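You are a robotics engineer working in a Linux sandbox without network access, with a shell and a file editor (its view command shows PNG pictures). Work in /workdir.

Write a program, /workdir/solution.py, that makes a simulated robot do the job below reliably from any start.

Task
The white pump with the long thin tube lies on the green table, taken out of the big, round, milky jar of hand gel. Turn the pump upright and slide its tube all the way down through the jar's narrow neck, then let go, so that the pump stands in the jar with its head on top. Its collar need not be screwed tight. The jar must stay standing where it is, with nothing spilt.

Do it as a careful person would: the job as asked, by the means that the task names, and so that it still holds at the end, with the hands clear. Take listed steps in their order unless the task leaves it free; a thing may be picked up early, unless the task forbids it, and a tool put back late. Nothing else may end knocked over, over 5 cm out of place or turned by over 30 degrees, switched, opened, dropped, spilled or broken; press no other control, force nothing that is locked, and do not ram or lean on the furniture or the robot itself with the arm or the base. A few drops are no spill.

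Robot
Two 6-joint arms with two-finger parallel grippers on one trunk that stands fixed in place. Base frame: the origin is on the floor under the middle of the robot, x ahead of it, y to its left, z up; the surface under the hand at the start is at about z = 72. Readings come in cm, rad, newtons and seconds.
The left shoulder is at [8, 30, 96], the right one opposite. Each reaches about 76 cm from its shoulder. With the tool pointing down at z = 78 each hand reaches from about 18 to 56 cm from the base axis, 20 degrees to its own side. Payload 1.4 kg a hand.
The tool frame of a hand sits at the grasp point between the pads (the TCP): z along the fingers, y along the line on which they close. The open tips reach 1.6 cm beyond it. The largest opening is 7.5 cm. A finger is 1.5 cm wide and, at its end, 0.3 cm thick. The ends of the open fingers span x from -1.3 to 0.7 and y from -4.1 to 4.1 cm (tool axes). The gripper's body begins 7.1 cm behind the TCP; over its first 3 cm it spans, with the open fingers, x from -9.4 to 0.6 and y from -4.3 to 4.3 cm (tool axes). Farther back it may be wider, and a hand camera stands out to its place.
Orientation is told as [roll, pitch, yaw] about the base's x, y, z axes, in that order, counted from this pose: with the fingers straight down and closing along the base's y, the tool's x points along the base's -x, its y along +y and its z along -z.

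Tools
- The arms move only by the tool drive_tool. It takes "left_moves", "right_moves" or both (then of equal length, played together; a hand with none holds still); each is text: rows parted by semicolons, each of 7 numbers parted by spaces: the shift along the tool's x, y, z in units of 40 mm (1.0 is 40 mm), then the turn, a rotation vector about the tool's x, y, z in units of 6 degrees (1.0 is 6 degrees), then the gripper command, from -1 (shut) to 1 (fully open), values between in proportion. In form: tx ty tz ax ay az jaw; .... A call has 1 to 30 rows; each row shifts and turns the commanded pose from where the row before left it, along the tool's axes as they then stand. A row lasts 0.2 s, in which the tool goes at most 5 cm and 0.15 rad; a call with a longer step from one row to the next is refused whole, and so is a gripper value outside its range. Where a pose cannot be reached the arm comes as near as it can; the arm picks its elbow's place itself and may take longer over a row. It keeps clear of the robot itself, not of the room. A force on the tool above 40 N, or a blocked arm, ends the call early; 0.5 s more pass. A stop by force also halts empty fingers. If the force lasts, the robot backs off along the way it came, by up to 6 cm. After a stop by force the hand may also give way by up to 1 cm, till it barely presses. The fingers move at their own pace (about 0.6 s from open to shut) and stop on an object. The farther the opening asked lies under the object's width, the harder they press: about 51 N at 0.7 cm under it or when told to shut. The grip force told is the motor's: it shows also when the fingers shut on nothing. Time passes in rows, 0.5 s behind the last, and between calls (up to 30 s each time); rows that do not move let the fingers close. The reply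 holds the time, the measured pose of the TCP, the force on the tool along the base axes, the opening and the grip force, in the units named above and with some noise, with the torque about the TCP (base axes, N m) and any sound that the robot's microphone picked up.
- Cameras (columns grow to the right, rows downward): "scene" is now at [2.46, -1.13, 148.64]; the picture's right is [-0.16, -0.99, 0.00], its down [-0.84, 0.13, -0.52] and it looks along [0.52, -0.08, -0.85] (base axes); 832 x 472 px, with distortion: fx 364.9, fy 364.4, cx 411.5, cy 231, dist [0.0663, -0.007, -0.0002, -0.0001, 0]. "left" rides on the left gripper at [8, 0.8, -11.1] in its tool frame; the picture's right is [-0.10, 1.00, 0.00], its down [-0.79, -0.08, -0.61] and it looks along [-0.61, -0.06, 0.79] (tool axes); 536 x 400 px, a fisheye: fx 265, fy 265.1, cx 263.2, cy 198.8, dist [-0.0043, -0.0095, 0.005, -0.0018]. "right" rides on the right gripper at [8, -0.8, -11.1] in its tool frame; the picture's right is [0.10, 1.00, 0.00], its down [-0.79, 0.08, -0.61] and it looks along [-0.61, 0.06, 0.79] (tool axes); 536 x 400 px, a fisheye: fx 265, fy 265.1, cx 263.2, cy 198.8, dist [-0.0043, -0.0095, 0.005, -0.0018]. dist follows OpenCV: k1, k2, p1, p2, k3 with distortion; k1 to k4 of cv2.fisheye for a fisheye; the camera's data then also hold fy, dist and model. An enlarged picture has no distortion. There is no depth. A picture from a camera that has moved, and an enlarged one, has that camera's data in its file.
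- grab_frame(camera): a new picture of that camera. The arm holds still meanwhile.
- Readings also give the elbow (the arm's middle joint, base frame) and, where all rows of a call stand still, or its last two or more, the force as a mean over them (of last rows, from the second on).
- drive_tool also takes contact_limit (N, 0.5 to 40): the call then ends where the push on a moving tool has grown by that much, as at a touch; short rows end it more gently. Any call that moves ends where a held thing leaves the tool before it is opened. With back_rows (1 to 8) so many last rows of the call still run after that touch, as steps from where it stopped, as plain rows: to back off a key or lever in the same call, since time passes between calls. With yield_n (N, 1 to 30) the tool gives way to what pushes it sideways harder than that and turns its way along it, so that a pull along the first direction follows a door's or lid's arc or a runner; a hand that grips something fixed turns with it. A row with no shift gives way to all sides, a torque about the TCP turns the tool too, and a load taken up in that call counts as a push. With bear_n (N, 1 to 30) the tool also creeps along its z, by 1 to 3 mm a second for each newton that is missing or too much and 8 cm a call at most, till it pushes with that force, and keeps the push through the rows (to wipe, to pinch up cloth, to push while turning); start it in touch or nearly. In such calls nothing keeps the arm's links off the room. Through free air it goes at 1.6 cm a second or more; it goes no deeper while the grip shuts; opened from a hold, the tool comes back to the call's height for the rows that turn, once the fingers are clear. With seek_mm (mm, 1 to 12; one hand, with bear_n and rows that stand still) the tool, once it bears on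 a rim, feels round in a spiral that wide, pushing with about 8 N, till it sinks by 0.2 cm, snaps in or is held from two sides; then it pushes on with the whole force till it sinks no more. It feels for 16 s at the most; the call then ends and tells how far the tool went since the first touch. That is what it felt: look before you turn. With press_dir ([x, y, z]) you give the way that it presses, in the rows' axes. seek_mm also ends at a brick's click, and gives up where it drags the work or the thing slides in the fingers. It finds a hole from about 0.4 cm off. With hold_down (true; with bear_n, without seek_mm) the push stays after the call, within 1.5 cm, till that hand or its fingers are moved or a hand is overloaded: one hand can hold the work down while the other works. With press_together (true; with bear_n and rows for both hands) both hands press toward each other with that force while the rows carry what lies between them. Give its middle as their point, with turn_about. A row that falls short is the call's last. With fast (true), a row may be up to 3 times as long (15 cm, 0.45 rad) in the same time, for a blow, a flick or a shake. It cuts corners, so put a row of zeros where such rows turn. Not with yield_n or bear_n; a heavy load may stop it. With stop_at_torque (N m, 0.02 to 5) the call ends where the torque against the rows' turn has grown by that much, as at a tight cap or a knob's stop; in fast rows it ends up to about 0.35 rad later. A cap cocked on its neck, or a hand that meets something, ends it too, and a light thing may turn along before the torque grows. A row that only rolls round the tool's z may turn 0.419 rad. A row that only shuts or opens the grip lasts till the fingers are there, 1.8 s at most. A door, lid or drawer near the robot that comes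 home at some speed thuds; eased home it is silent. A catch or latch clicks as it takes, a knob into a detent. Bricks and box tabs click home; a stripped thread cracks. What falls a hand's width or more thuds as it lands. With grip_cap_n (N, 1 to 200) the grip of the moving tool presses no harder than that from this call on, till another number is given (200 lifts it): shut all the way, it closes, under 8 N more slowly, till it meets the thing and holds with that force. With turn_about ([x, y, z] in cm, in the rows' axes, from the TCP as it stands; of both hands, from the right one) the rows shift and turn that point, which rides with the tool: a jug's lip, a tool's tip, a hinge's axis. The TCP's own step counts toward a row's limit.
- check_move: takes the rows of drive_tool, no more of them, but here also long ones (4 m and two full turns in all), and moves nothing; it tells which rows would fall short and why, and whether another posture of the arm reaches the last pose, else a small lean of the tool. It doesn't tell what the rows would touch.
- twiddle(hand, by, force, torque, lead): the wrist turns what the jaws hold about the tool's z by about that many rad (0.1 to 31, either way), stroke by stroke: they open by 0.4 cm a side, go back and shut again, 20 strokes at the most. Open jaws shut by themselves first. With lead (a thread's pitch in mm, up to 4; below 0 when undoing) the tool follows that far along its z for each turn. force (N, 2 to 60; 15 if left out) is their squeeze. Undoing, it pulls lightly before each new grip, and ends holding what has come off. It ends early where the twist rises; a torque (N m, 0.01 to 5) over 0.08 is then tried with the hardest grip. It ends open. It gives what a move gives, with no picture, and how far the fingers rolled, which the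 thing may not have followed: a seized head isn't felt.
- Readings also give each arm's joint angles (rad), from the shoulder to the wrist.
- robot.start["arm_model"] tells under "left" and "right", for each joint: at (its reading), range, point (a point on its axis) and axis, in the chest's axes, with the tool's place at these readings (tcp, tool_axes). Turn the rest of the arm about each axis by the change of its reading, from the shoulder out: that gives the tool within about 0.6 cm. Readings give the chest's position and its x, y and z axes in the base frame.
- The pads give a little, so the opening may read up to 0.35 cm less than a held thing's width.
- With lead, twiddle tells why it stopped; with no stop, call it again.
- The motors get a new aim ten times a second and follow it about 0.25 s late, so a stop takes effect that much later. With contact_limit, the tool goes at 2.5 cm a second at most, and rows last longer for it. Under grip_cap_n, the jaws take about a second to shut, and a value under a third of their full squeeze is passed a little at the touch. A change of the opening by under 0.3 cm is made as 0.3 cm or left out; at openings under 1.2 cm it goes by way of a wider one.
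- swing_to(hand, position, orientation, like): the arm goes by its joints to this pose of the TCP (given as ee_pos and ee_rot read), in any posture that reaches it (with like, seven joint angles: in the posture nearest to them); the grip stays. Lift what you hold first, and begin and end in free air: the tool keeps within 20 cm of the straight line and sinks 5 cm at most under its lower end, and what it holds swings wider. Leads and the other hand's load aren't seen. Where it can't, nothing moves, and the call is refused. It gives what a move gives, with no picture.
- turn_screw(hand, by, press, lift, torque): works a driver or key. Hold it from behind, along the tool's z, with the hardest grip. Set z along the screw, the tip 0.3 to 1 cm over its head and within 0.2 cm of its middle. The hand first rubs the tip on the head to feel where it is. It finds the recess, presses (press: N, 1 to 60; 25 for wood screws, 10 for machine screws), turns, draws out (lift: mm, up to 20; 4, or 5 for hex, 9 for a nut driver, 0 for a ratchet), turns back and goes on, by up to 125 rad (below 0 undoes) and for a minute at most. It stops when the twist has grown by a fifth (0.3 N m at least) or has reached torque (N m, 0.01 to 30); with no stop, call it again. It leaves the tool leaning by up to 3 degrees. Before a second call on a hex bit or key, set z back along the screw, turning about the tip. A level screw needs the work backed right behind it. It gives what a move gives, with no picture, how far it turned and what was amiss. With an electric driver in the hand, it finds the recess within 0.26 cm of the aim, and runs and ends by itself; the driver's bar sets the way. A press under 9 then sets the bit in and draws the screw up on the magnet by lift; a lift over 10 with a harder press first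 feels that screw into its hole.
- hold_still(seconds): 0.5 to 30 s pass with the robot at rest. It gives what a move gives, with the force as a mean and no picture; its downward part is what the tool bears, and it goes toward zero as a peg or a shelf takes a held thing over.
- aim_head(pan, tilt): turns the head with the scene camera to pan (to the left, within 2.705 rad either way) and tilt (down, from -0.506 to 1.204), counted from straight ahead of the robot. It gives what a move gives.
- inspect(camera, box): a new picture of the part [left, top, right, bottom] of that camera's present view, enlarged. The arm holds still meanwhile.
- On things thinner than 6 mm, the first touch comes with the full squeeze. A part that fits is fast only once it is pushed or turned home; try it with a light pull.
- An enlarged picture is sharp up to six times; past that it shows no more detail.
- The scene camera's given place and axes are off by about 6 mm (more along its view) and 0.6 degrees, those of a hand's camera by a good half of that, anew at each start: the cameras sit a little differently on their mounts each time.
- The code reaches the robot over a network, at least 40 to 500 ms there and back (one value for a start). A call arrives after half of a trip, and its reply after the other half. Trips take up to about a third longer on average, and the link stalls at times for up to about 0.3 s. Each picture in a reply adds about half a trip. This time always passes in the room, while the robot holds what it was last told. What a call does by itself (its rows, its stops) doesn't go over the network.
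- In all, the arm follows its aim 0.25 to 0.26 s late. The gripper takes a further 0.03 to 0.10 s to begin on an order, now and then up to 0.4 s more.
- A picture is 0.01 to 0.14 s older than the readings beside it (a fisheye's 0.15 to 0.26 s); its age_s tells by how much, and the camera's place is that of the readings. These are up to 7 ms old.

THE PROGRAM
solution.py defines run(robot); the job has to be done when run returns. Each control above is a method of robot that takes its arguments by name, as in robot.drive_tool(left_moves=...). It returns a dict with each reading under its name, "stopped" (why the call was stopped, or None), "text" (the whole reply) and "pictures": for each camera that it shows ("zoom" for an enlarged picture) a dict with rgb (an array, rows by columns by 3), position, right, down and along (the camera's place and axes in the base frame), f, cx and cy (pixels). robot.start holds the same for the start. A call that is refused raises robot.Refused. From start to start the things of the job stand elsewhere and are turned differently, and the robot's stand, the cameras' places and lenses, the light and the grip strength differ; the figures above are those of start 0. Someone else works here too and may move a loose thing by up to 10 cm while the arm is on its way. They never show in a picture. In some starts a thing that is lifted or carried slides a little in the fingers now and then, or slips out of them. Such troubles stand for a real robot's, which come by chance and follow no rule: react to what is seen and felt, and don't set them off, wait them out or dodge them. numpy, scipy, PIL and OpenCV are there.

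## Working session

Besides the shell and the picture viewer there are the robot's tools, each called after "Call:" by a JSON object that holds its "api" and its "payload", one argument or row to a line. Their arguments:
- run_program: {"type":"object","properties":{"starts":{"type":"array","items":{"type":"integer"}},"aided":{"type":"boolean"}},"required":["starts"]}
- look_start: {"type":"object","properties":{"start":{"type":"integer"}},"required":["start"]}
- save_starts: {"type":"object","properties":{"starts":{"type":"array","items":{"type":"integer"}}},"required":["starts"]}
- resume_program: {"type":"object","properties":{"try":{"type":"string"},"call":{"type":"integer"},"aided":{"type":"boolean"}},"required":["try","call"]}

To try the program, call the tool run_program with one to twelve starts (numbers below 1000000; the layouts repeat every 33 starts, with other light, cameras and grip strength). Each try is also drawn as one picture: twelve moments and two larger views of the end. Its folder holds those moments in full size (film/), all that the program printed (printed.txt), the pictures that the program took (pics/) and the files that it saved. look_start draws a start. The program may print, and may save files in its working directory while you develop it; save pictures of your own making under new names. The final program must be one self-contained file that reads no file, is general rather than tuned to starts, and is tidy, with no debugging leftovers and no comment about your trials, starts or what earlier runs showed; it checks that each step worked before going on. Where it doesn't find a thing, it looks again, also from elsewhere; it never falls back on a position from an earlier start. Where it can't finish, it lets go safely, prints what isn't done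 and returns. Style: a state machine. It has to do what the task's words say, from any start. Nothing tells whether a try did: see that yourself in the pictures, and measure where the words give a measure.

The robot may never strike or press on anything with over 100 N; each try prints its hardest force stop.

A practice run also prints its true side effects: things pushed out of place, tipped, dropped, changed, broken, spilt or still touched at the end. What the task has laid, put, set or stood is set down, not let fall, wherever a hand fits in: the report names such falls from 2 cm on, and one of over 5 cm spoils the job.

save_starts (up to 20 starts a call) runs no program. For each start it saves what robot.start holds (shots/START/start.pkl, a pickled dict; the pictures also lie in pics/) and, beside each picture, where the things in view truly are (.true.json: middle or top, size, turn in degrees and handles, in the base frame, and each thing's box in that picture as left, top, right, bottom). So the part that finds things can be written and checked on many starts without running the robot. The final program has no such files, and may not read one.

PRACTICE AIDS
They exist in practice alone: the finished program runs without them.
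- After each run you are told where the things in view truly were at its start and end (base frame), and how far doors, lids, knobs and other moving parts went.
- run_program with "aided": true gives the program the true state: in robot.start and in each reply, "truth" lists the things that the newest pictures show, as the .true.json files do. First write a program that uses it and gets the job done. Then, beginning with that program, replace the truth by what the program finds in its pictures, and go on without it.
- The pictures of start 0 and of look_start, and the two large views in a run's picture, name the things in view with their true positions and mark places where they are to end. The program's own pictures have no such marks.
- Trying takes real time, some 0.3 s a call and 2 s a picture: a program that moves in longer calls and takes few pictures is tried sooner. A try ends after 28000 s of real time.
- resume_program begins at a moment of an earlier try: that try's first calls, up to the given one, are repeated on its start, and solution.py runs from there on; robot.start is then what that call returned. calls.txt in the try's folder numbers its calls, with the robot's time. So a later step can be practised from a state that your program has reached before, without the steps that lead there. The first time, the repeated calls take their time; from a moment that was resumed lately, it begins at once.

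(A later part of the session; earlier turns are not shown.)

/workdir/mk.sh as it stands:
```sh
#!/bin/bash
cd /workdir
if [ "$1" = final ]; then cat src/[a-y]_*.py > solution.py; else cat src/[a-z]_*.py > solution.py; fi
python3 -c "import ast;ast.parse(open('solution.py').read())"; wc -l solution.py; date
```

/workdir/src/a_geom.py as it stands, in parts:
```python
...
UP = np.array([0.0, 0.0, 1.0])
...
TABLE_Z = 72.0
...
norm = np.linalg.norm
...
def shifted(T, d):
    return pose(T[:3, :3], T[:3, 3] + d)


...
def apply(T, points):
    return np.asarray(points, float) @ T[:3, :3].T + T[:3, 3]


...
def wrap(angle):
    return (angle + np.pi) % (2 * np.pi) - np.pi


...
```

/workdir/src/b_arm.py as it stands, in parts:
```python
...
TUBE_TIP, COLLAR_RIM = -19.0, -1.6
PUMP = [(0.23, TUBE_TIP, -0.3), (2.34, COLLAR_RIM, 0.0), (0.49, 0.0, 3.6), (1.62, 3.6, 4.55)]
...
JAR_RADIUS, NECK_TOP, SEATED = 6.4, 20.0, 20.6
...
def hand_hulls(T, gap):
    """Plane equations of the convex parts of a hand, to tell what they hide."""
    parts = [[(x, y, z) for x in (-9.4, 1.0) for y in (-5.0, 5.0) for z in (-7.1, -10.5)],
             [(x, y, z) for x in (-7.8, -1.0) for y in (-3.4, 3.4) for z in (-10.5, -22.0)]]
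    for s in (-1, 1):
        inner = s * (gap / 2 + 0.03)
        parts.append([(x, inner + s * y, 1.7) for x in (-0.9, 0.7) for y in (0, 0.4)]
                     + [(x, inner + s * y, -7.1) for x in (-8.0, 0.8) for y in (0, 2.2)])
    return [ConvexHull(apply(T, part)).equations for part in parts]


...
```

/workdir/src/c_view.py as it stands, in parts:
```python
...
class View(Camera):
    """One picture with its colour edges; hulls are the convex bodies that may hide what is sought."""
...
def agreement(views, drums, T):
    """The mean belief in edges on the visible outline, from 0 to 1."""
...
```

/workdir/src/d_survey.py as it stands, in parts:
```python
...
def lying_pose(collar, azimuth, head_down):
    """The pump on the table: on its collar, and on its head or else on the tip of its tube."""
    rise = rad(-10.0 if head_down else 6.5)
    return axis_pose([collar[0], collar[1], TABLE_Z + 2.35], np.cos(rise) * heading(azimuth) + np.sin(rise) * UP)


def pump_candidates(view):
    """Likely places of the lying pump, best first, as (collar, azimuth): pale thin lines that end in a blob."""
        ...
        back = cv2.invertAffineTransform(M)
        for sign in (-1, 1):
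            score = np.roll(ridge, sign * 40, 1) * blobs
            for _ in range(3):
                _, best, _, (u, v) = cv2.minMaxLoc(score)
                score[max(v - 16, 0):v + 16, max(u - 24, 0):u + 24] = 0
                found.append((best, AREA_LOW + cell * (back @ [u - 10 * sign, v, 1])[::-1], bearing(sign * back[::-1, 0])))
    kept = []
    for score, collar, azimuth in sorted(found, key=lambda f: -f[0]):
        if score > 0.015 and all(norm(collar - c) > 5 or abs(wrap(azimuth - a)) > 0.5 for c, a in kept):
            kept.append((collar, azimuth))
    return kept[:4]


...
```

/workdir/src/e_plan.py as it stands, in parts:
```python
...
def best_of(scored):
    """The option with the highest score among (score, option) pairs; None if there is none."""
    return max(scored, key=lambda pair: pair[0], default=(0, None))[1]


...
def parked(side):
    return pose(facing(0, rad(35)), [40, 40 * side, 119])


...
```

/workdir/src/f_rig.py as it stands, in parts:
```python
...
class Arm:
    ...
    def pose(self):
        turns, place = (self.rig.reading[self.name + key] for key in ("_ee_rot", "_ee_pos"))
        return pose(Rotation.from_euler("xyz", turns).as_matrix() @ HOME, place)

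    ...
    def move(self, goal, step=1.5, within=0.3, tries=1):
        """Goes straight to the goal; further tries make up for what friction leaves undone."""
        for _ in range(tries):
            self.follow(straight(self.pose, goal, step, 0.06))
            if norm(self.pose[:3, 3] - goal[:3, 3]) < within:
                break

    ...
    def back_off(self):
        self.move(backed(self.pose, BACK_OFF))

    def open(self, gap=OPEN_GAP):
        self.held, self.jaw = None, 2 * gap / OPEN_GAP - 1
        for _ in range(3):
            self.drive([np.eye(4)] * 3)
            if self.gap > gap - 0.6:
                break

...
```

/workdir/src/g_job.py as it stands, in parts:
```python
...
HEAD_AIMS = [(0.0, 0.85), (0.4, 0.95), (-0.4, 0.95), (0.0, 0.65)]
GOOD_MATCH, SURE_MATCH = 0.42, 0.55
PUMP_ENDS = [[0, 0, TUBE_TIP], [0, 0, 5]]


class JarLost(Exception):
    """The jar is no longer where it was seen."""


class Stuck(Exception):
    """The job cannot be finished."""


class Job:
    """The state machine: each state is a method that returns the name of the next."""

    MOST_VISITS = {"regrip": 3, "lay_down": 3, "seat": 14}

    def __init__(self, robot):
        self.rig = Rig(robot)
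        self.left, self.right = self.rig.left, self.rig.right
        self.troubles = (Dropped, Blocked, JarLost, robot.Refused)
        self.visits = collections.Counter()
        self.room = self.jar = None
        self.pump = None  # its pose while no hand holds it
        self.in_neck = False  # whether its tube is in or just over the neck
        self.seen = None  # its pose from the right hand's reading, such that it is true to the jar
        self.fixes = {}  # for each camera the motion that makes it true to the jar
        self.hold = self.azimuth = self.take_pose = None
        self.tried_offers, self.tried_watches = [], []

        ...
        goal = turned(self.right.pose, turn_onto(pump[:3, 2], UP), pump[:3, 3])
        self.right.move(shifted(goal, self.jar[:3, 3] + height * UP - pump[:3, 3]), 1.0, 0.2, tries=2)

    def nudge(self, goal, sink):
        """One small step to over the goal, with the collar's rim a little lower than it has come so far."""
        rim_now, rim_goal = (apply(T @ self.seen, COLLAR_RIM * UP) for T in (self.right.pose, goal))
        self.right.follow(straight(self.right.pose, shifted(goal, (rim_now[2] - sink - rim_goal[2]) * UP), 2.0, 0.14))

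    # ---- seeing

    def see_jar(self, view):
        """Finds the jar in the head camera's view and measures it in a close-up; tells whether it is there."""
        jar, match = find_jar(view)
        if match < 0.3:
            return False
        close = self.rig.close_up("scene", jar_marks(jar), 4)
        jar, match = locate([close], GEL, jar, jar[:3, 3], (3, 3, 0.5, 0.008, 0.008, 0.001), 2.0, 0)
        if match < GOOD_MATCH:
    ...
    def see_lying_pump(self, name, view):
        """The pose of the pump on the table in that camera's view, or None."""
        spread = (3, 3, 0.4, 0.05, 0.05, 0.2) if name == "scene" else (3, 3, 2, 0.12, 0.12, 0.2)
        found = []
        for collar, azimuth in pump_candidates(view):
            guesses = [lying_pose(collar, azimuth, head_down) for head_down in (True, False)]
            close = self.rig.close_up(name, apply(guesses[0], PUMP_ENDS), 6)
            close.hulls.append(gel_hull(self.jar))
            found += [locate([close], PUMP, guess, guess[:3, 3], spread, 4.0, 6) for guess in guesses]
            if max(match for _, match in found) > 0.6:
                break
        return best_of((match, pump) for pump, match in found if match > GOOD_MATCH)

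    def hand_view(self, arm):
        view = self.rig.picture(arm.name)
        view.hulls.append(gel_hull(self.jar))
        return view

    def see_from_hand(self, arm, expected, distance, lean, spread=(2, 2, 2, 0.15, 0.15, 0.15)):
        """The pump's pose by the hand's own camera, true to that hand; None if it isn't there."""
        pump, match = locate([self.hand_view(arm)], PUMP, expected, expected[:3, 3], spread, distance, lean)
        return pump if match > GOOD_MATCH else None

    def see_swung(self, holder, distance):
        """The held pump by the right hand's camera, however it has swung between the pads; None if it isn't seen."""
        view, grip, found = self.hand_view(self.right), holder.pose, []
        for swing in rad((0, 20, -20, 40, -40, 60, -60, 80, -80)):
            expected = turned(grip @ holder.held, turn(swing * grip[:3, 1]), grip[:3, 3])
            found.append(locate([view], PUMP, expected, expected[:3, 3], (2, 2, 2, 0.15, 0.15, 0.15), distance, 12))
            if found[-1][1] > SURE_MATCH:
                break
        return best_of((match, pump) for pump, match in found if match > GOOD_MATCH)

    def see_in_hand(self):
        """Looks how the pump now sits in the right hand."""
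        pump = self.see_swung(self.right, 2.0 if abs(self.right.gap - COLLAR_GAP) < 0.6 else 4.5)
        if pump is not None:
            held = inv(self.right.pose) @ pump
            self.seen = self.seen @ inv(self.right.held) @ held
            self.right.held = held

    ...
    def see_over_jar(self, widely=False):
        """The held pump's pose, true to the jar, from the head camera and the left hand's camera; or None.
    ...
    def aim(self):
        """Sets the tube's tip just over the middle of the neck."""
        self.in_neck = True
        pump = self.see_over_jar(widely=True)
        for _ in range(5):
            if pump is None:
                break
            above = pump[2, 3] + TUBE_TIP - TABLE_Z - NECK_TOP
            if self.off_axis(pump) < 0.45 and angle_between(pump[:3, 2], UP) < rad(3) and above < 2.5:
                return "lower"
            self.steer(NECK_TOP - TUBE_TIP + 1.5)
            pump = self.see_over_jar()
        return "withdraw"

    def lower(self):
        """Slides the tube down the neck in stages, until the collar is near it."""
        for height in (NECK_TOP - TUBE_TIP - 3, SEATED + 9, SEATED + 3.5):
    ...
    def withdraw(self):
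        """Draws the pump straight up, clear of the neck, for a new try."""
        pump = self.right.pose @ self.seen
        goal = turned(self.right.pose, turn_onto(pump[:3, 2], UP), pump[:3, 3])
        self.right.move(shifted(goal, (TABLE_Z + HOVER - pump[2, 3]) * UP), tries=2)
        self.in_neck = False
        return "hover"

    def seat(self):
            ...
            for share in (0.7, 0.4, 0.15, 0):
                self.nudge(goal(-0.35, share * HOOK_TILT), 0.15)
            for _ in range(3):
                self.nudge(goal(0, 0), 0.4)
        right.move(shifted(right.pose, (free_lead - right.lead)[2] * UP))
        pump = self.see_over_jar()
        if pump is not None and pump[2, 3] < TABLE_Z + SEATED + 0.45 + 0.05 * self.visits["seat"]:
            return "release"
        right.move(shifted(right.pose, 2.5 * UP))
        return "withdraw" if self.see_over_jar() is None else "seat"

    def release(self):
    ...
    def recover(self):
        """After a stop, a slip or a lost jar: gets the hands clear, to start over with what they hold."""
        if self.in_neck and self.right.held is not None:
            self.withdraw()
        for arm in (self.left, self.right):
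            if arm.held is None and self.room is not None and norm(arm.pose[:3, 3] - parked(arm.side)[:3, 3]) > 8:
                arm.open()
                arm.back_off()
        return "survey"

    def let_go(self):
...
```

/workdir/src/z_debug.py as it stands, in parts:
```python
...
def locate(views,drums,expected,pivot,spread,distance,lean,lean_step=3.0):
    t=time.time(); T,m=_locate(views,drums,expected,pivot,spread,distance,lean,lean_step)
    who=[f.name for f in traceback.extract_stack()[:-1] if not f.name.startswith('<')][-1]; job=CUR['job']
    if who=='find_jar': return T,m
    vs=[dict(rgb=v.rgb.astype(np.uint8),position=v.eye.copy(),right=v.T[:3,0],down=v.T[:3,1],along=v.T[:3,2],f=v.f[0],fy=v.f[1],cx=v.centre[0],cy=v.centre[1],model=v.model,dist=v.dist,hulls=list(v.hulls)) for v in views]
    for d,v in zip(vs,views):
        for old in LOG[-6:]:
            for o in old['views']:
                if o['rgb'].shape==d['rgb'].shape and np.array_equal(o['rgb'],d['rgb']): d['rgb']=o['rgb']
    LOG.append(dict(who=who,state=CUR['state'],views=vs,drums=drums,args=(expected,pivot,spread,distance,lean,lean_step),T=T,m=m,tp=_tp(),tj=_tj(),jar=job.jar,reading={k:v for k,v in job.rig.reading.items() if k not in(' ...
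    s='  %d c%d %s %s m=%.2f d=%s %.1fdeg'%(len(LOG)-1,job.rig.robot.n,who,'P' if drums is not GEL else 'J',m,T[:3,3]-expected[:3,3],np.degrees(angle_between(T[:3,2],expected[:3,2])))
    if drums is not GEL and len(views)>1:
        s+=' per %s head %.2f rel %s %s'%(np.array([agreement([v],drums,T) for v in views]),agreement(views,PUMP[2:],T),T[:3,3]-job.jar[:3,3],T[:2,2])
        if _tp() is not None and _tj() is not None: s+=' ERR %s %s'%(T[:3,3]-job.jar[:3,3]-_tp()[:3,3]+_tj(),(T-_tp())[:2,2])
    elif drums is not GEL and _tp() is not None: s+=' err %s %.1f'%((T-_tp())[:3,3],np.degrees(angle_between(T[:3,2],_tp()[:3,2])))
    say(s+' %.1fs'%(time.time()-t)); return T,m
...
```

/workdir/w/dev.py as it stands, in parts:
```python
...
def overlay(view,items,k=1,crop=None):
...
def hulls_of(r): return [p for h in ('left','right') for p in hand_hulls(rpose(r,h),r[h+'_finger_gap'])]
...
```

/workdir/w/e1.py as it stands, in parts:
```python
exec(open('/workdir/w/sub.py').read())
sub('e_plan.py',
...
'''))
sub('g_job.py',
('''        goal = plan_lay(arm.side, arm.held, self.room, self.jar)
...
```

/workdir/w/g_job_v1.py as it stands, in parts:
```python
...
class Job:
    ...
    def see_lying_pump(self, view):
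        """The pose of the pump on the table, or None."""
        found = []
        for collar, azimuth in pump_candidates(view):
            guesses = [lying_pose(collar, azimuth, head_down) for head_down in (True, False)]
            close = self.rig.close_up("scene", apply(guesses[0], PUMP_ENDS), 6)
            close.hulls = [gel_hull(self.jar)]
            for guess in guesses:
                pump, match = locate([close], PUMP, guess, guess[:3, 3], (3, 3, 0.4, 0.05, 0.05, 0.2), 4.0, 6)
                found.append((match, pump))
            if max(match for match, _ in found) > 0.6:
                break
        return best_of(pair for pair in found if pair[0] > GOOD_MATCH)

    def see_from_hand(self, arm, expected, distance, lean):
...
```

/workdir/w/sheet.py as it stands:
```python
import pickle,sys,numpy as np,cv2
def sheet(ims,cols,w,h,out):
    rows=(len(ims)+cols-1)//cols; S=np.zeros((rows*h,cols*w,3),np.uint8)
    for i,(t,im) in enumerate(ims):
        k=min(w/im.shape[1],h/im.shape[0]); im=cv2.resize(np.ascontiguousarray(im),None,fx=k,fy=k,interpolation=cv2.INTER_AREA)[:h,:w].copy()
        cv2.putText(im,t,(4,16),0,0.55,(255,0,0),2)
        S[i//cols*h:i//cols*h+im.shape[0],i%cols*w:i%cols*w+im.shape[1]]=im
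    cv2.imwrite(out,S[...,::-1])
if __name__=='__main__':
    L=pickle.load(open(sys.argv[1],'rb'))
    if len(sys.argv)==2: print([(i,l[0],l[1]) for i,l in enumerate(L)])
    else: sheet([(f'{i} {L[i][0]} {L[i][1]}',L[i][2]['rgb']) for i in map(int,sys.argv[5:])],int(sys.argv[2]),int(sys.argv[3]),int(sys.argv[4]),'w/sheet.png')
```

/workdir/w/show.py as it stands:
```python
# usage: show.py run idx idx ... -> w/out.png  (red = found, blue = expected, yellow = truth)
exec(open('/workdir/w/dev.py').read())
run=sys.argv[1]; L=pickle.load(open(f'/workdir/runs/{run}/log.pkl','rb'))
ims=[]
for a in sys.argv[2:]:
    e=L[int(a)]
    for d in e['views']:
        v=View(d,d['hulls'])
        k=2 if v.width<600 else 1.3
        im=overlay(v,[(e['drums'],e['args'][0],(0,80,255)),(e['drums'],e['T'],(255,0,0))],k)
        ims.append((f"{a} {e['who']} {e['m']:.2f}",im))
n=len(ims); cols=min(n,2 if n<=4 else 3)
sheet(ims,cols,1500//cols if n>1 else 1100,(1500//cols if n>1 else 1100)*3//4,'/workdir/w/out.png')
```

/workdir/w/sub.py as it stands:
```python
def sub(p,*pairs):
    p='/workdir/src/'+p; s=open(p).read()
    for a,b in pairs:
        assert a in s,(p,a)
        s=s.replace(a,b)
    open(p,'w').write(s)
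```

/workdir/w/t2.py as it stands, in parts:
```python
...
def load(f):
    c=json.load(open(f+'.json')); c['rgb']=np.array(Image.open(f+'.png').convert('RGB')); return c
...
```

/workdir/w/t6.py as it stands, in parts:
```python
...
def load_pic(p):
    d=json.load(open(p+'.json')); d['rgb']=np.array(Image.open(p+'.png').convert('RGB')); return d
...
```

```bash
cd /workdir && cat runs/018_start19/dbg.txt | cut -c1-200; sed -n 1,30p w/t6.py; ls runs/018_start19/pics
```

```text
STATE survey t 0.0 call 0 gaps 7.5 7.5
  0 c7 see_jar J m=0.73 d=[ 0.05  0.02 -0.34] 0.3deg 0.3s
  1 c8 see_lying_pump P m=0.64 d=[-2.14 -1.27 -0.05] 2.5deg 0.4s
  2 c8 see_lying_pump P m=0.72 d=[-2.96 -1.81 -0.01] 3.0deg 0.2s
  jar [48.47 -2.64] true [49.1 -2.8 72. ] pump (array([54.94,  2.17, 74.34]), array([-0.85, -0.53,  0.09])) dip 30 az 67
STATE pick t 10.4 call 8 gaps 7.5 7.5
exec(open('/workdir/w/dev.py').read())
from PIL import Image
def load_pic(p):
    d=json.load(open(p+'.json')); d['rgb']=np.array(Image.open(p+'.png').convert('RGB')); return d
def bottle(s):
    tr=json.load(open(f'shots/{s}/pics/000_scene.true.json'))['things']
    b=[t for t in tr if t['name']=='spray bottle'][0]; c=np.array(b['centre']); a=heading(rad(b['yaw'])); c[2]=72
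    B=[[*(c+k*a+h*UP),2.9] for h in np.arange(1,14,2) for k in (-1.6,0,1.6)]+[[*(c+h*UP),2.9-(h-14)*0.2] for h in np.arange(14,22)]
    B+=[[*(c-k*a+25.5*UP),1.5] for k in np.arange(-2.5,5.6)]+[[*(c-4*a+h*UP),1.0] for h in (21,23)]
    return np.array(B),true_jar(tr),true_pump(tr)
if __name__=='__main__':
  for run in sys.argv[1:]:
    s=int(run.split('start')[1]); B,J,P=bottle(s)
    L=pickle.load(open(f'runs/{run}/log.pkl','rb')); st=L[0]['reading']
    v=View(load_pic(sorted(glob.glob(f'runs/{run}/pics/*scene.png'))[1][:-4]))
    balls=[arm_balls(k,rpose(st,h))+[0,0,0,2] for k,h in ((1,'left'),(-1,'right'))]
    Je=L[1]['jar']
    room=Room(clutter_heights(v,np.vstack(balls+[placed(Je,np.array([[0,0,h,7.5] for h in (1,5,10,15)]))])))
    print(run,J[:2,3])
    for dip in (10,20,30,40):
        out=''
        for az in range(30,121,10):
            h=collar_hold(rad(dip)); ps=[over_jar(h,J,rad(az),z) for z in (SEATED-1,SEATED+9,HOVER+1)]; ps.append(backed(ps[0],5))
            sl=slack(RIGHT,*ps)
            if slack(RIGHT,ps[0])<0: out+='%20s'%'-'; continue
            b=np.vstack([arm_balls(RIGHT,T) for T in ps[::3]]); be=b.copy(); be[:,:3]+=Je[:3,3]-J[:3,3]
            out+='  %3d:%5.2f %4.1f/%4.1f'%(az,sl,room.from_clutter(be),ball_distance(b,B))
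        print(dip,out)
000_left.json
000_left.png
000_right.json
000_right.png
000_scene.json
000_scene.png
007_scene.json
007_scene.png
008_zoom.json
008_zoom.png
009_zoom.json
009_zoom.png
```

```bash
cd /workdir && python3 - <<'E'
exec(open('/workdir/w/t6.py').read().split("if __name__")[0])
run='018_start19'
L=pickle.load(open(f'runs/{run}/log.pkl','rb'))
v=View(load_pic(f'runs/{run}/pics/007_scene'))
C=pump_candidates(v); print(C)
im=overlay(v,[(PUMP,lying_pose(c,a,True),col) for (c,a),col in zip(C,((255,0,0),(0,0,255),(255,255,0),(255,0,255)))],3)[300:1000,700:1700]
e=L[2]; z=View(e['views'][0],e['views'][0]['hulls'])
sheet([('cands',im),('fit',overlay(z,[(PUMP,e['T'],(255,0,0))],1.3))],2,750,520,'w/out.png')
E
```

```text
[(array([57.89,  3.97]), np.float64(-2.5394540616517496)), (array([71.33, 13.  ]), np.float64(0.5759586531581288)), (array([53.09,  0.49]), np.float64(-2.5132741228718345)), (array([72.31, 16.34]), np.float64(-0.863937979737193))]
```

View /workdir/w/out.png

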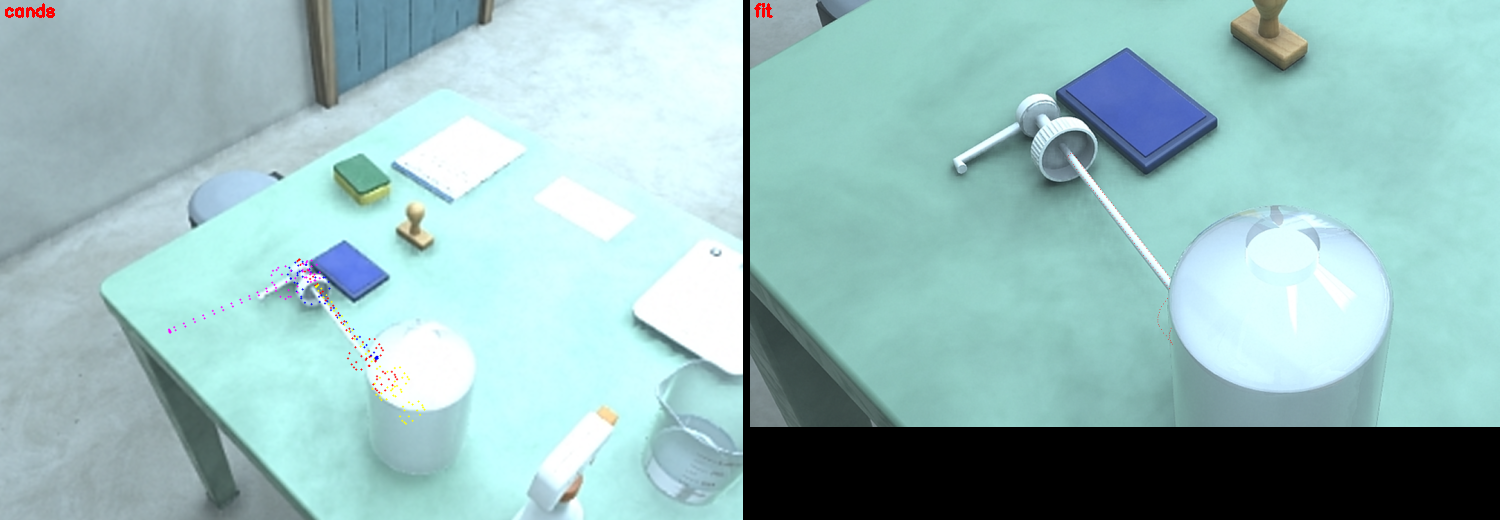

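```bash
cd /workdir && cat > w/t15.py <<'E'
exec(open('/workdir/w/dev.py').read())
for run in sorted(glob.glob('/workdir/runs/01[568]_*')):
    L=pickle.load(open(run+'/log.pkl','rb')); out=[]
    for e in L:
        if e['who']=='see_lying_pump' or e['state']=='pick':
            vs=[View(d,d['hulls']) for d in e['views']]
            out.append('%s %.2f/%.2f'%(e['state'][:2],e['m'],agreement(vs,PUMP[1:],e['T'])))
    print(run[-11:],'  '.join(out))
E
python3 w/t15.py
```

```text
/015_start1 su 0.47/0.40  su 0.60/0.36  su 0.76/0.66  su 0.59/0.44  pi 0.68/0.49  pi 0.66/0.43
015_start21 su 0.75/0.63  su 0.57/0.41  pi 0.71/0.55  pi 0.68/0.45
015_start28 su 0.73/0.59  su 0.72/0.57  pi 0.65/0.47  pi 0.65/0.43
/015_start6 su 0.55/0.05  su 0.54/0.04  su 0.79/0.67  su 0.60/0.45  pi 0.70/0.53  pi 0.72/0.48
016_start16 su 0.75/0.63  su 0.71/0.57  pi 0.72/0.53  pi 0.68/0.37
016_start21 su 0.77/0.67  su 0.57/0.41  pi 0.72/0.54  pi 0.74/0.59
016_start22 su 0.79/0.70  su 0.59/0.46  pi 0.73/0.58  pi 0.73/0.59  su 0.78/0.70  su 0.59/0.42  pi 0.76/0.55  pi 0.68/0.33
016_start31 su 0.80/0.73  su 0.60/0.46  pi 0.79/0.64  pi 0.72/0.54
/016_start6 su 0.55/0.06  su 0.55/0.06  su 0.81/0.72  su 0.58/0.44  pi 0.71/0.54  pi 0.74/0.60
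018_start10 su 0.76/0.68  su 0.57/0.42  pi 0.72/0.54  pi 0.65/0.43
018_start15 su 0.79/0.69  su 0.58/0.44  pi 0.72/0.55  pi 0.68/0.53
018_start18 su 0.76/0.63  su 0.59/0.33  pi 0.75/0.57  pi 0.67/0.39
018_start19 su 0.64/0.05  su 0.72/0.08
018_start20 su 0.81/0.73  su 0.60/0.45  pi 0.72/0.53  pi 0.70/0.58
018_start29 su 0.78/0.68  su 0.61/0.47  pi 0.71/0.53  pi 0.69/0.53
018_start30 su 0.78/0.67  su 0.61/0.49  pi 0.68/0.54  pi 0.68/0.64
/018_start8 su 0.80/0.72  su 0.61/0.47  pi 0.53/0.51  pi 0.46/0.41
```

```bash
cd /workdir && python3 w/show.py 018_start8 3 4 5 7
```

```text
(no output)
```

View /workdir/w/out.png

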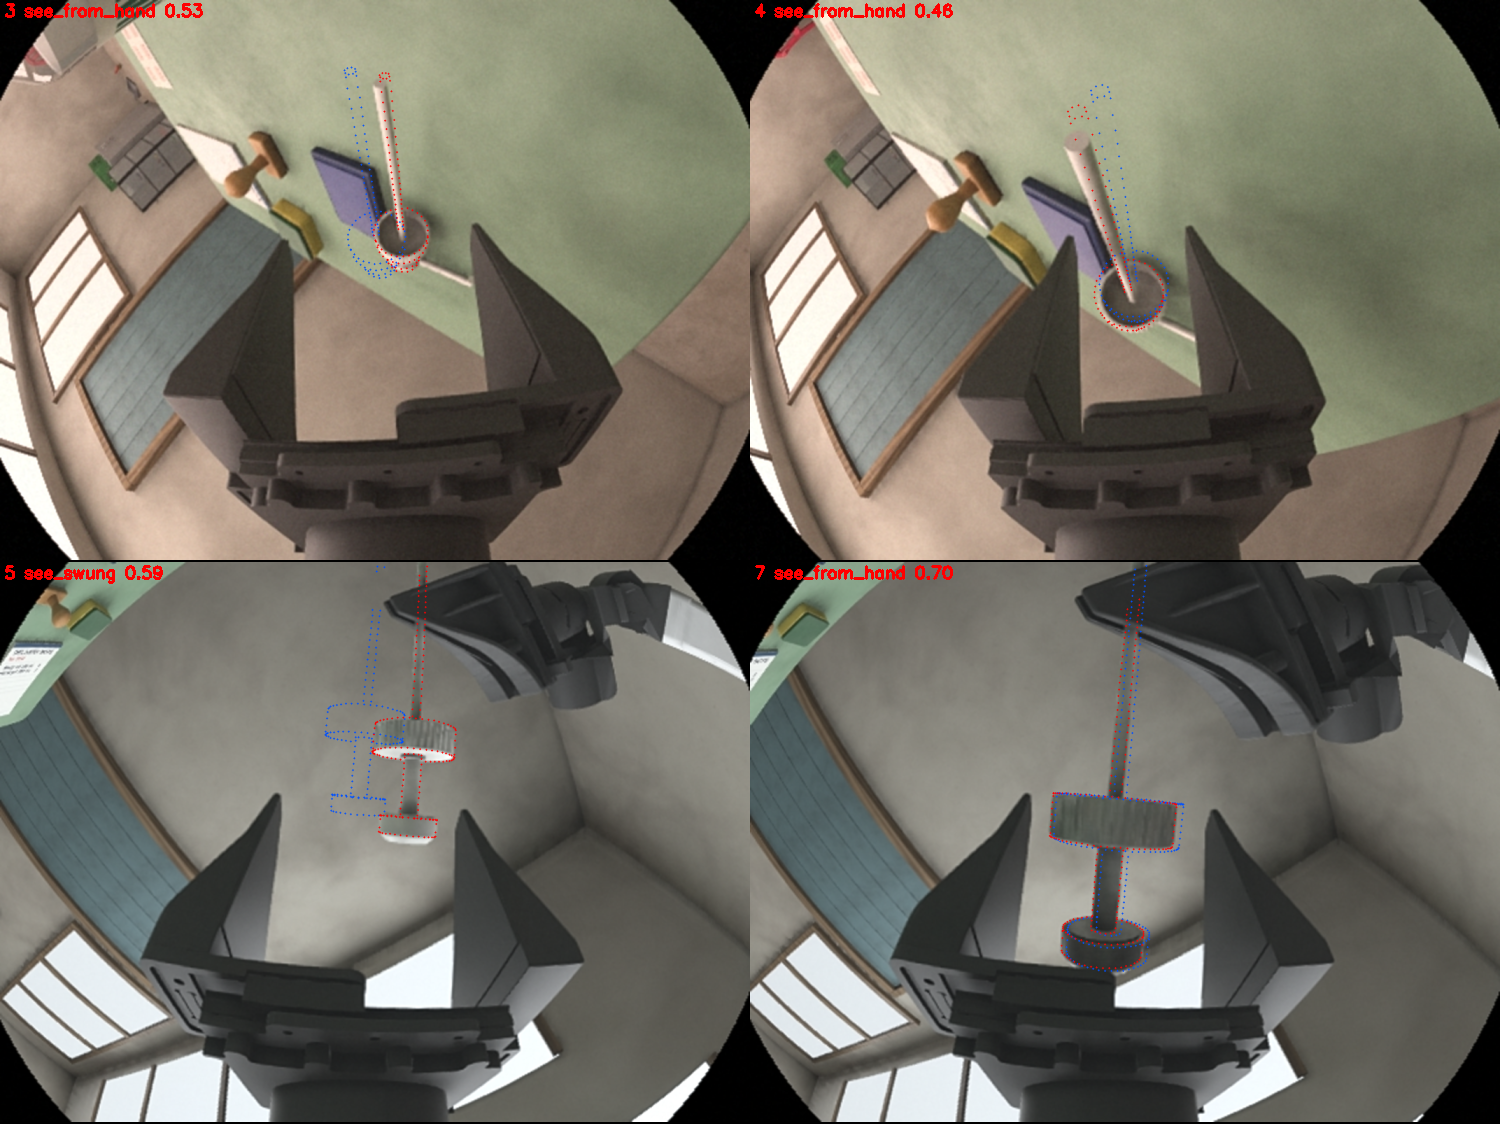

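```bash
cd /workdir && cat > w/t16.py <<'E'
exec(open('/workdir/w/dev.py').read())
for run in sorted(glob.glob('/workdir/runs/01[568]_*')):
    L=pickle.load(open(run+'/log.pkl','rb')); out=[]
    for e in L:
        if e['state']=='pick':
            vs=[View(d,d['hulls']) for d in e['views']]; ex,pv,sp,dist,lean,ls=e['args']
            T,m=locate(vs,PUMP,ex,pv,sp,dist,lean,ls)
            T2,m2=locate(vs,PUMP,T,T[:3,3],sp,1.5,3,1.5)
            T3,m3=locate(vs,PUMP,T2,T2[:3,3],sp,1.5,3,1.5)
            g=lambda T:apply(T,[0,0,-11])
            out.append('%.2f %.2f %.2f d%.2f %.2f'%(m,m2,m3,norm(g(T)-g(T2)),norm(g(T3)-g(T2))))
    print(run[-11:],' | '.join(out))
E
python3 w/t16.py
```

```text
/015_start1 0.69 0.69 0.69 d0.01 0.00 | 0.65 0.65 0.65 d0.06 0.05
015_start21 0.72 0.72 0.72 d0.00 0.00 | 0.68 0.68 0.69 d0.03 0.03
015_start28 0.70 0.70 0.70 d0.11 0.00 | 0.65 0.65 0.65 d0.06 0.02
/015_start6 0.71 0.71 0.71 d0.00 0.00 | 0.72 0.73 0.73 d0.08 0.04
016_start16 0.72 0.72 0.72 d0.18 0.01 | 0.68 0.68 0.69 d0.11 0.06
016_start21 0.72 0.72 0.72 d0.01 0.00 | 0.74 0.74 0.74 d0.00 0.00
016_start22 0.73 0.74 0.73 d0.09 0.08 | 0.73 0.73 0.73 d0.04 0.02 | 0.76 0.76 0.76 d0.01 0.00 | 0.68 0.68 0.68 d0.01 0.00
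016_start31 0.79 0.79 0.79 d0.03 0.00 | 0.72 0.72 0.72 d0.01 0.01
/016_start6 0.71 0.72 0.72 d0.01 0.01 | 0.74 0.74 0.74 d0.02 0.01
018_start10 0.72 0.72 0.72 d0.02 0.00 | 0.65 0.65 0.65 d0.04 0.04
018_start15 0.72 0.72 0.72 d0.06 0.00 | 0.68 0.68 0.68 d0.01 0.01
018_start18 0.75 0.75 0.75 d0.03 0.00 | 0.67 0.66 0.67 d0.02 0.01
018_start19 
018_start20 0.72 0.72 0.72 d0.00 0.00 | 0.70 0.71 0.71 d0.00 0.00
018_start29 0.71 0.71 0.71 d0.03 0.00 | 0.69 0.69 0.68 d0.01 0.02
018_start30 0.68 0.68 0.69 d0.33 0.09 | 0.68 0.69 0.69 d0.10 0.05
/018_start8 0.53 0.69 0.70 d2.50 1.17 | 0.46 0.51 0.57 d0.56 0.59
```

```bash
cd /workdir && cat > w/e2.py <<'E'
exec(open('/workdir/w/sub.py').read())
sub('b_arm.py',
('''        parts.append([(x, inner + s * y, 1.7) for x in (-0.9, 0.7) for y in (0, 0.4)]
                     + [(x, inner + s * y, -7.1) for x in (-8.0, 0.8) for y in (0, 2.2)])''',
'''        parts.append([(x, inner + s * y, 1.9) for x in (-1.3, 0.7) for y in (0, 0.4)]
                     + [(x, inner + s * y, z) for x in (-9.4, 0.8) for y in (0, 3.0) for z in (-5.5, -7.1)])'''))
sub('d_survey.py',
('''    for score, collar, azimuth in sorted(found, key=lambda f: -f[0]):
        if score > 0.015 and all(norm(collar - c) > 5 or abs(wrap(azimuth - a)) > 0.5 for c, a in kept):
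            kept.append((collar, azimuth))
    return kept[:4]
''','''    for score, collar, azimuth in sorted(found, key=lambda f: -f[0]):
        if score > 0.015 and all(norm(collar - c) > 5 or abs(wrap(azimuth - a)) > 0.5 for c, a in kept):
            kept.append((collar, azimuth))
    return kept[:6]
'''))
sub('g_job.py',
('''MOST_VISITS = {"regrip": 3, "lay_down": 3, "seat": 14}''','''MOST_VISITS = {"regrip": 3, "lay_down": 3, "withdraw": 4, "recover": 6, "seat": 14}'''),
('''            found += [locate([close], PUMP, guess, guess[:3, 3], spread, 4.0, 6) for guess in guesses]
            if max(match for _, match in found) > 0.6:
                break
        return best_of((match, pump) for pump, match in found if match > GOOD_MATCH)
''','''            for guess in guesses:
                pump, match = locate([close], PUMP, guess, guess[:3, 3], spread, 4.0, 6)
                found.append((min(match, agreement([close], PUMP[1:], pump) + 0.1), pump))
            if max(match for match, _ in found) > SURE_MATCH:
                break
        return best_of((match, pump) for match, pump in found if match > GOOD_MATCH)
'''),
('''GOOD_MATCH, SURE_MATCH = 0.42, 0.55''','''GOOD_MATCH, SURE_MATCH = 0.42, 0.6'''),
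('''        pump, match = locate([self.hand_view(arm)], PUMP, expected, expected[:3, 3], spread, distance, lean)
        return pump if match > GOOD_MATCH else None
''','''        view = self.hand_view(arm)
        return polished(view, *locate([view], PUMP, expected, expected[:3, 3], spread, distance, lean), spread)
'''),
('''spread=(2, 2, 2, 0.15, 0.15, 0.15)):''','''spread=LOOSE):'''),
('''            found.append(locate([view], PUMP, expected, expected[:3, 3], (2, 2, 2, 0.15, 0.15, 0.15), distance, 12))
            if found[-1][1] > SURE_MATCH:
                break
        return best_of((match, pump) for pump, match in found if match > GOOD_MATCH)
''','''            found.append(locate([view], PUMP, expected, expected[:3, 3], LOOSE, distance, 12))
            if found[-1][1] > SURE_MATCH:
                break
        return polished(view, *max(found, key=lambda fit: fit[1]), LOOSE)
'''),
('''PUMP_ENDS = [[0, 0, TUBE_TIP], [0, 0, 5]]
''','''PUMP_ENDS = [[0, 0, TUBE_TIP], [0, 0, 5]]
LOOSE = (2, 2, 2, 0.15, 0.15, 0.15)


def polished(view, pump, match, spread):
    """Searches more finely around a weak fit of the pump; gives its pose, or None if it stays poor."""
    for _ in range(2):
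        if match < SURE_MATCH:
            pump, match = locate([view], PUMP, pump, pump[:3, 3], spread, 1.5, 3, 1.5)
    return pump if match > GOOD_MATCH else None
'''),
('''    # ---- seeing
''','''    def lift_off(self):
        """Tries a light pull and tells whether the collar left the neck: one that is home would take the jar along."""
        right = self.right
        start, lead = right.pose, right.lead
        if (start @ self.seen)[2, 3] > TABLE_Z + SEATED + 2.5:
            return True
        for pull in (2.2, 1.0):
            right.move(shifted(right.pose, pull * UP))
            if right.pose[2, 3] > start[2, 3] + 1.1:
                return True
        right.move(shifted(right.pose, lead - right.lead))
        return False

    # ---- seeing
'''),
('''        """Draws the pump straight up, clear of the neck, for a new try."""
''','''        """Draws the pump straight up, clear of the neck, for a new try."""
        if not self.lift_off():
            return "release"
'''),
('''        self.in_neck = False
        return "hover"
''','''        self.in_neck = False
        return "survey"
'''),
('''        pump = self.see_over_jar()
        if pump is not None and pump[2, 3] < TABLE_Z + SEATED + 0.45 + 0.05 * self.visits["seat"]:
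            return "release"
        right.move(shifted(right.pose, 2.5 * UP))
        return''','''        self.see_over_jar()
        proud = (right.pose @ self.seen)[2, 3] - TABLE_Z - SEATED
        if proud < 0.45 + 0.05 * self.visits["seat"] or not self.lift_off():
            return "release"
        return'''),
('''        right.move(shifted(right.pose, 2.5 * UP))
        self.see_in_hand()
''','''        if not self.lift_off():
            return "release"
        self.see_in_hand()
'''),
('''        if self.in_neck and self.right.held is not None:
            self.withdraw()
        for arm in (self.left, self.right):
            if arm.held is None and self.room is not None and norm(arm.pose[:3, 3] - parked(arm.side)[:3, 3]) > 8:
                arm.open()
                arm.back_off()
        return "survey"
''','''        if self.in_neck and self.right.held is not None:
            return "withdraw"
        for arm in (self.left, self.right):
            if arm.held is None and self.room is not None and norm(arm.pose[:3, 3] - parked(arm.side)[:3, 3]) > 8:
                arm.open()
                arm.back_off()
        return "survey"
'''))
sub('z_debug.py',("who=[f.name for f in traceback.extract_stack()[:-1] if not f.name.startswith('<')][-1]","who=[f.name for f in traceback.extract_stack()[:-1] if not f.name.startswith('<')][-1]"))
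E
python3 w/e2.py; cat > w/t17.py <<'E'
exec(open('/workdir/w/dev.py').read())
for run in sorted(glob.glob('/workdir/runs/01[568]_*')):
    L=pickle.load(open(run+'/log.pkl','rb')); out=[]
    for e in L:
        if e['who'] in('see_from_hand','see_swung') and e['m']>0.45:
            d=e['views'][0]; ex,pv,sp,dist,lean,ls=e['args']
            r=dict(e['reading']); v=View(d,hulls_of(r)+d['hulls'][8:])
            T,m=locate([v],PUMP,ex,pv,sp,dist,lean,ls)
            out.append('%.2f>%.2f d%.1f'%(e['m'],m,norm(T[:3,3]-e['T'][:3,3])))
    print(run[-11:],' '.join(out))
E
python3 w/t17.py; grep -h see_swung runs/018_start{10,15,18,29}/dbg.txt | awk '{print $1,$5}' | tr '\n' ' '
```

```text
/015_start1 0.68>0.69 d0.0 0.66>0.65 d0.0 0.64>0.63 d0.1 0.65>0.65 d0.2 0.58>0.61 d0.0 0.65>0.66 d0.1
015_start21 0.71>0.72 d0.1 0.68>0.68 d0.0 0.62>0.60 d0.3 0.65>0.64 d0.3 0.65>0.62 d0.1 0.59>0.58 d0.1 0.65>0.62 d0.4 0.64>0.64 d0.0 0.59>0.59 d0.5 0.66>0.62 d0.4 0.61>0.59 d0.4 0.59>0.61 d0.6 0.68>0.65 d0.3 0.62>0.61 d0.4 0.58>0.59 d0.3 0.65>0.63 d0.6 0.68>0.64 d0.5 0.62>0.64 d0.5 0.64>0.63 d0.6 0.63>0.64 d0.5 0.62>0.61 d0.4 0.64>0.61 d0.4 0.67>0.65 d0.3 0.70>0.69 d0.0
015_start28 0.65>0.70 d0.2 0.65>0.65 d0.0 0.64>0.67 d0.4 0.67>0.70 d0.2 0.64>0.67 d0.0 0.72>0.72 d0.1
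/015_start6 0.70>0.71 d0.0 0.72>0.72 d0.0 0.66>0.62 d0.4 0.66>0.62 d0.4 0.67>0.66 d0.1 0.64>0.66 d0.3
016_start16 0.72>0.72 d0.0 0.68>0.68 d0.0 0.57>0.58 d0.0 0.64>0.64 d0.0 0.63>0.63 d0.0 0.64>0.64 d0.0
016_start21 0.72>0.72 d0.0 0.74>0.74 d0.0 0.68>0.69 d0.0 0.60>0.60 d0.0 0.65>0.65 d0.0 0.67>0.67 d0.0
016_start22 0.73>0.73 d0.0 0.73>0.73 d0.0 0.57>0.58 d0.0 0.76>0.76 d0.0 0.68>0.68 d0.0 0.66>0.65 d0.1 0.59>0.60 d0.0 0.68>0.69 d0.0 0.69>0.69 d0.0
016_start31 0.79>0.79 d0.0 0.72>0.72 d0.0 0.62>0.63 d0.0 0.71>0.71 d0.0 0.72>0.72 d0.0 0.68>0.68 d0.0
/016_start6 0.71>0.71 d0.0 0.74>0.74 d0.0 0.65>0.65 d0.0 0.61>0.61 d0.0 0.75>0.75 d0.0 0.69>0.69 d0.0
018_start10 0.72>0.72 d0.0 0.65>0.65 d0.0 0.52>0.52 d0.0 0.51>0.51 d0.4 0.61>0.61 d0.0 0.60>0.60 d0.0 0.53>0.54 d0.0 0.52>0.52 d0.0 0.46>0.46 d0.0 0.52>0.52 d0.0
018_start15 0.72>0.72 d0.0 0.68>0.68 d0.0 0.63>0.64 d0.0 0.64>0.66 d0.0 0.65>0.66 d0.0 0.59>0.60 d0.0 0.58>0.59 d0.0
018_start18 0.75>0.75 d0.0 0.67>0.67 d0.0 0.57>0.57 d0.0 0.50>0.50 d0.1 0.63>0.63 d0.0 0.66>0.66 d0.0 0.66>0.66 d0.0
018_start19 
018_start20 0.72>0.72 d0.0 0.70>0.70 d0.0 0.55>0.55 d0.1 0.62>0.61 d0.0 0.57>0.56 d0.0 0.60>0.60 d0.0
018_start29 0.71>0.71 d0.0 0.69>0.69 d0.0 0.54>0.55 d0.0 0.54>0.55 d0.0 0.51>0.51 d0.0 0.66>0.67 d0.0 0.58>0.58 d0.0
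018_start30 0.68>0.68 d0.0 0.68>0.68 d0.0 0.69>0.69 d0.0 0.63>0.63 d0.0 0.57>0.57 d0.0 0.64>0.64 d0.0
/018_start8 0.53>0.53 d0.0 0.46>0.46 d0.0 0.59>0.60 d0.0 0.61>0.62 d0.0 0.70>0.73 d0.0 0.65>0.65 d0.0 0.64>0.63 d0.0 0.66>0.66 d0.0 0.63>0.63 d0.0 0.62>0.62 d0.0
5 m=0.25 6 m=0.52 7 m=0.21 8 m=0.51 9 m=0.18 10 m=0.21 11 m=0.28 12 m=0.12 13 m=0.00 14 m=0.61 17 m=0.52 18 m=0.46 19 m=0.52 20 m=0.36 21 m=0.29 22 m=0.21 23 m=0.35 24 m=0.20 25 m=0.24 5 m=0.34 6 m=0.63 7 m=0.64 10 m=0.58 5 m=0.39 6 m=0.57 7 m=0.50 8 m=0.38 9 m=0.35 10 m=0.21 11 m=0.25 12 m=0.30 13 m=0.11 14 m=0.29 15 m=0.20 18 m=0.66 5 m=0.54 6 m=0.54 7 m=0.33 8 m=0.15 9 m=0.21 10 m=0.14 11 m=0.32 12 m=0.12 13 m=0.20 16 m=0.58 
```

```bash
cd /workdir && sed -i 's/GOOD_MATCH, SURE_MATCH = 0.42, 0.6$/GOOD_MATCH, SURE_MATCH = 0.42, 0.55/' src/g_job.py && ./mk.sh
```

```text
1580 solution.py
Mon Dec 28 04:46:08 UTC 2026
```

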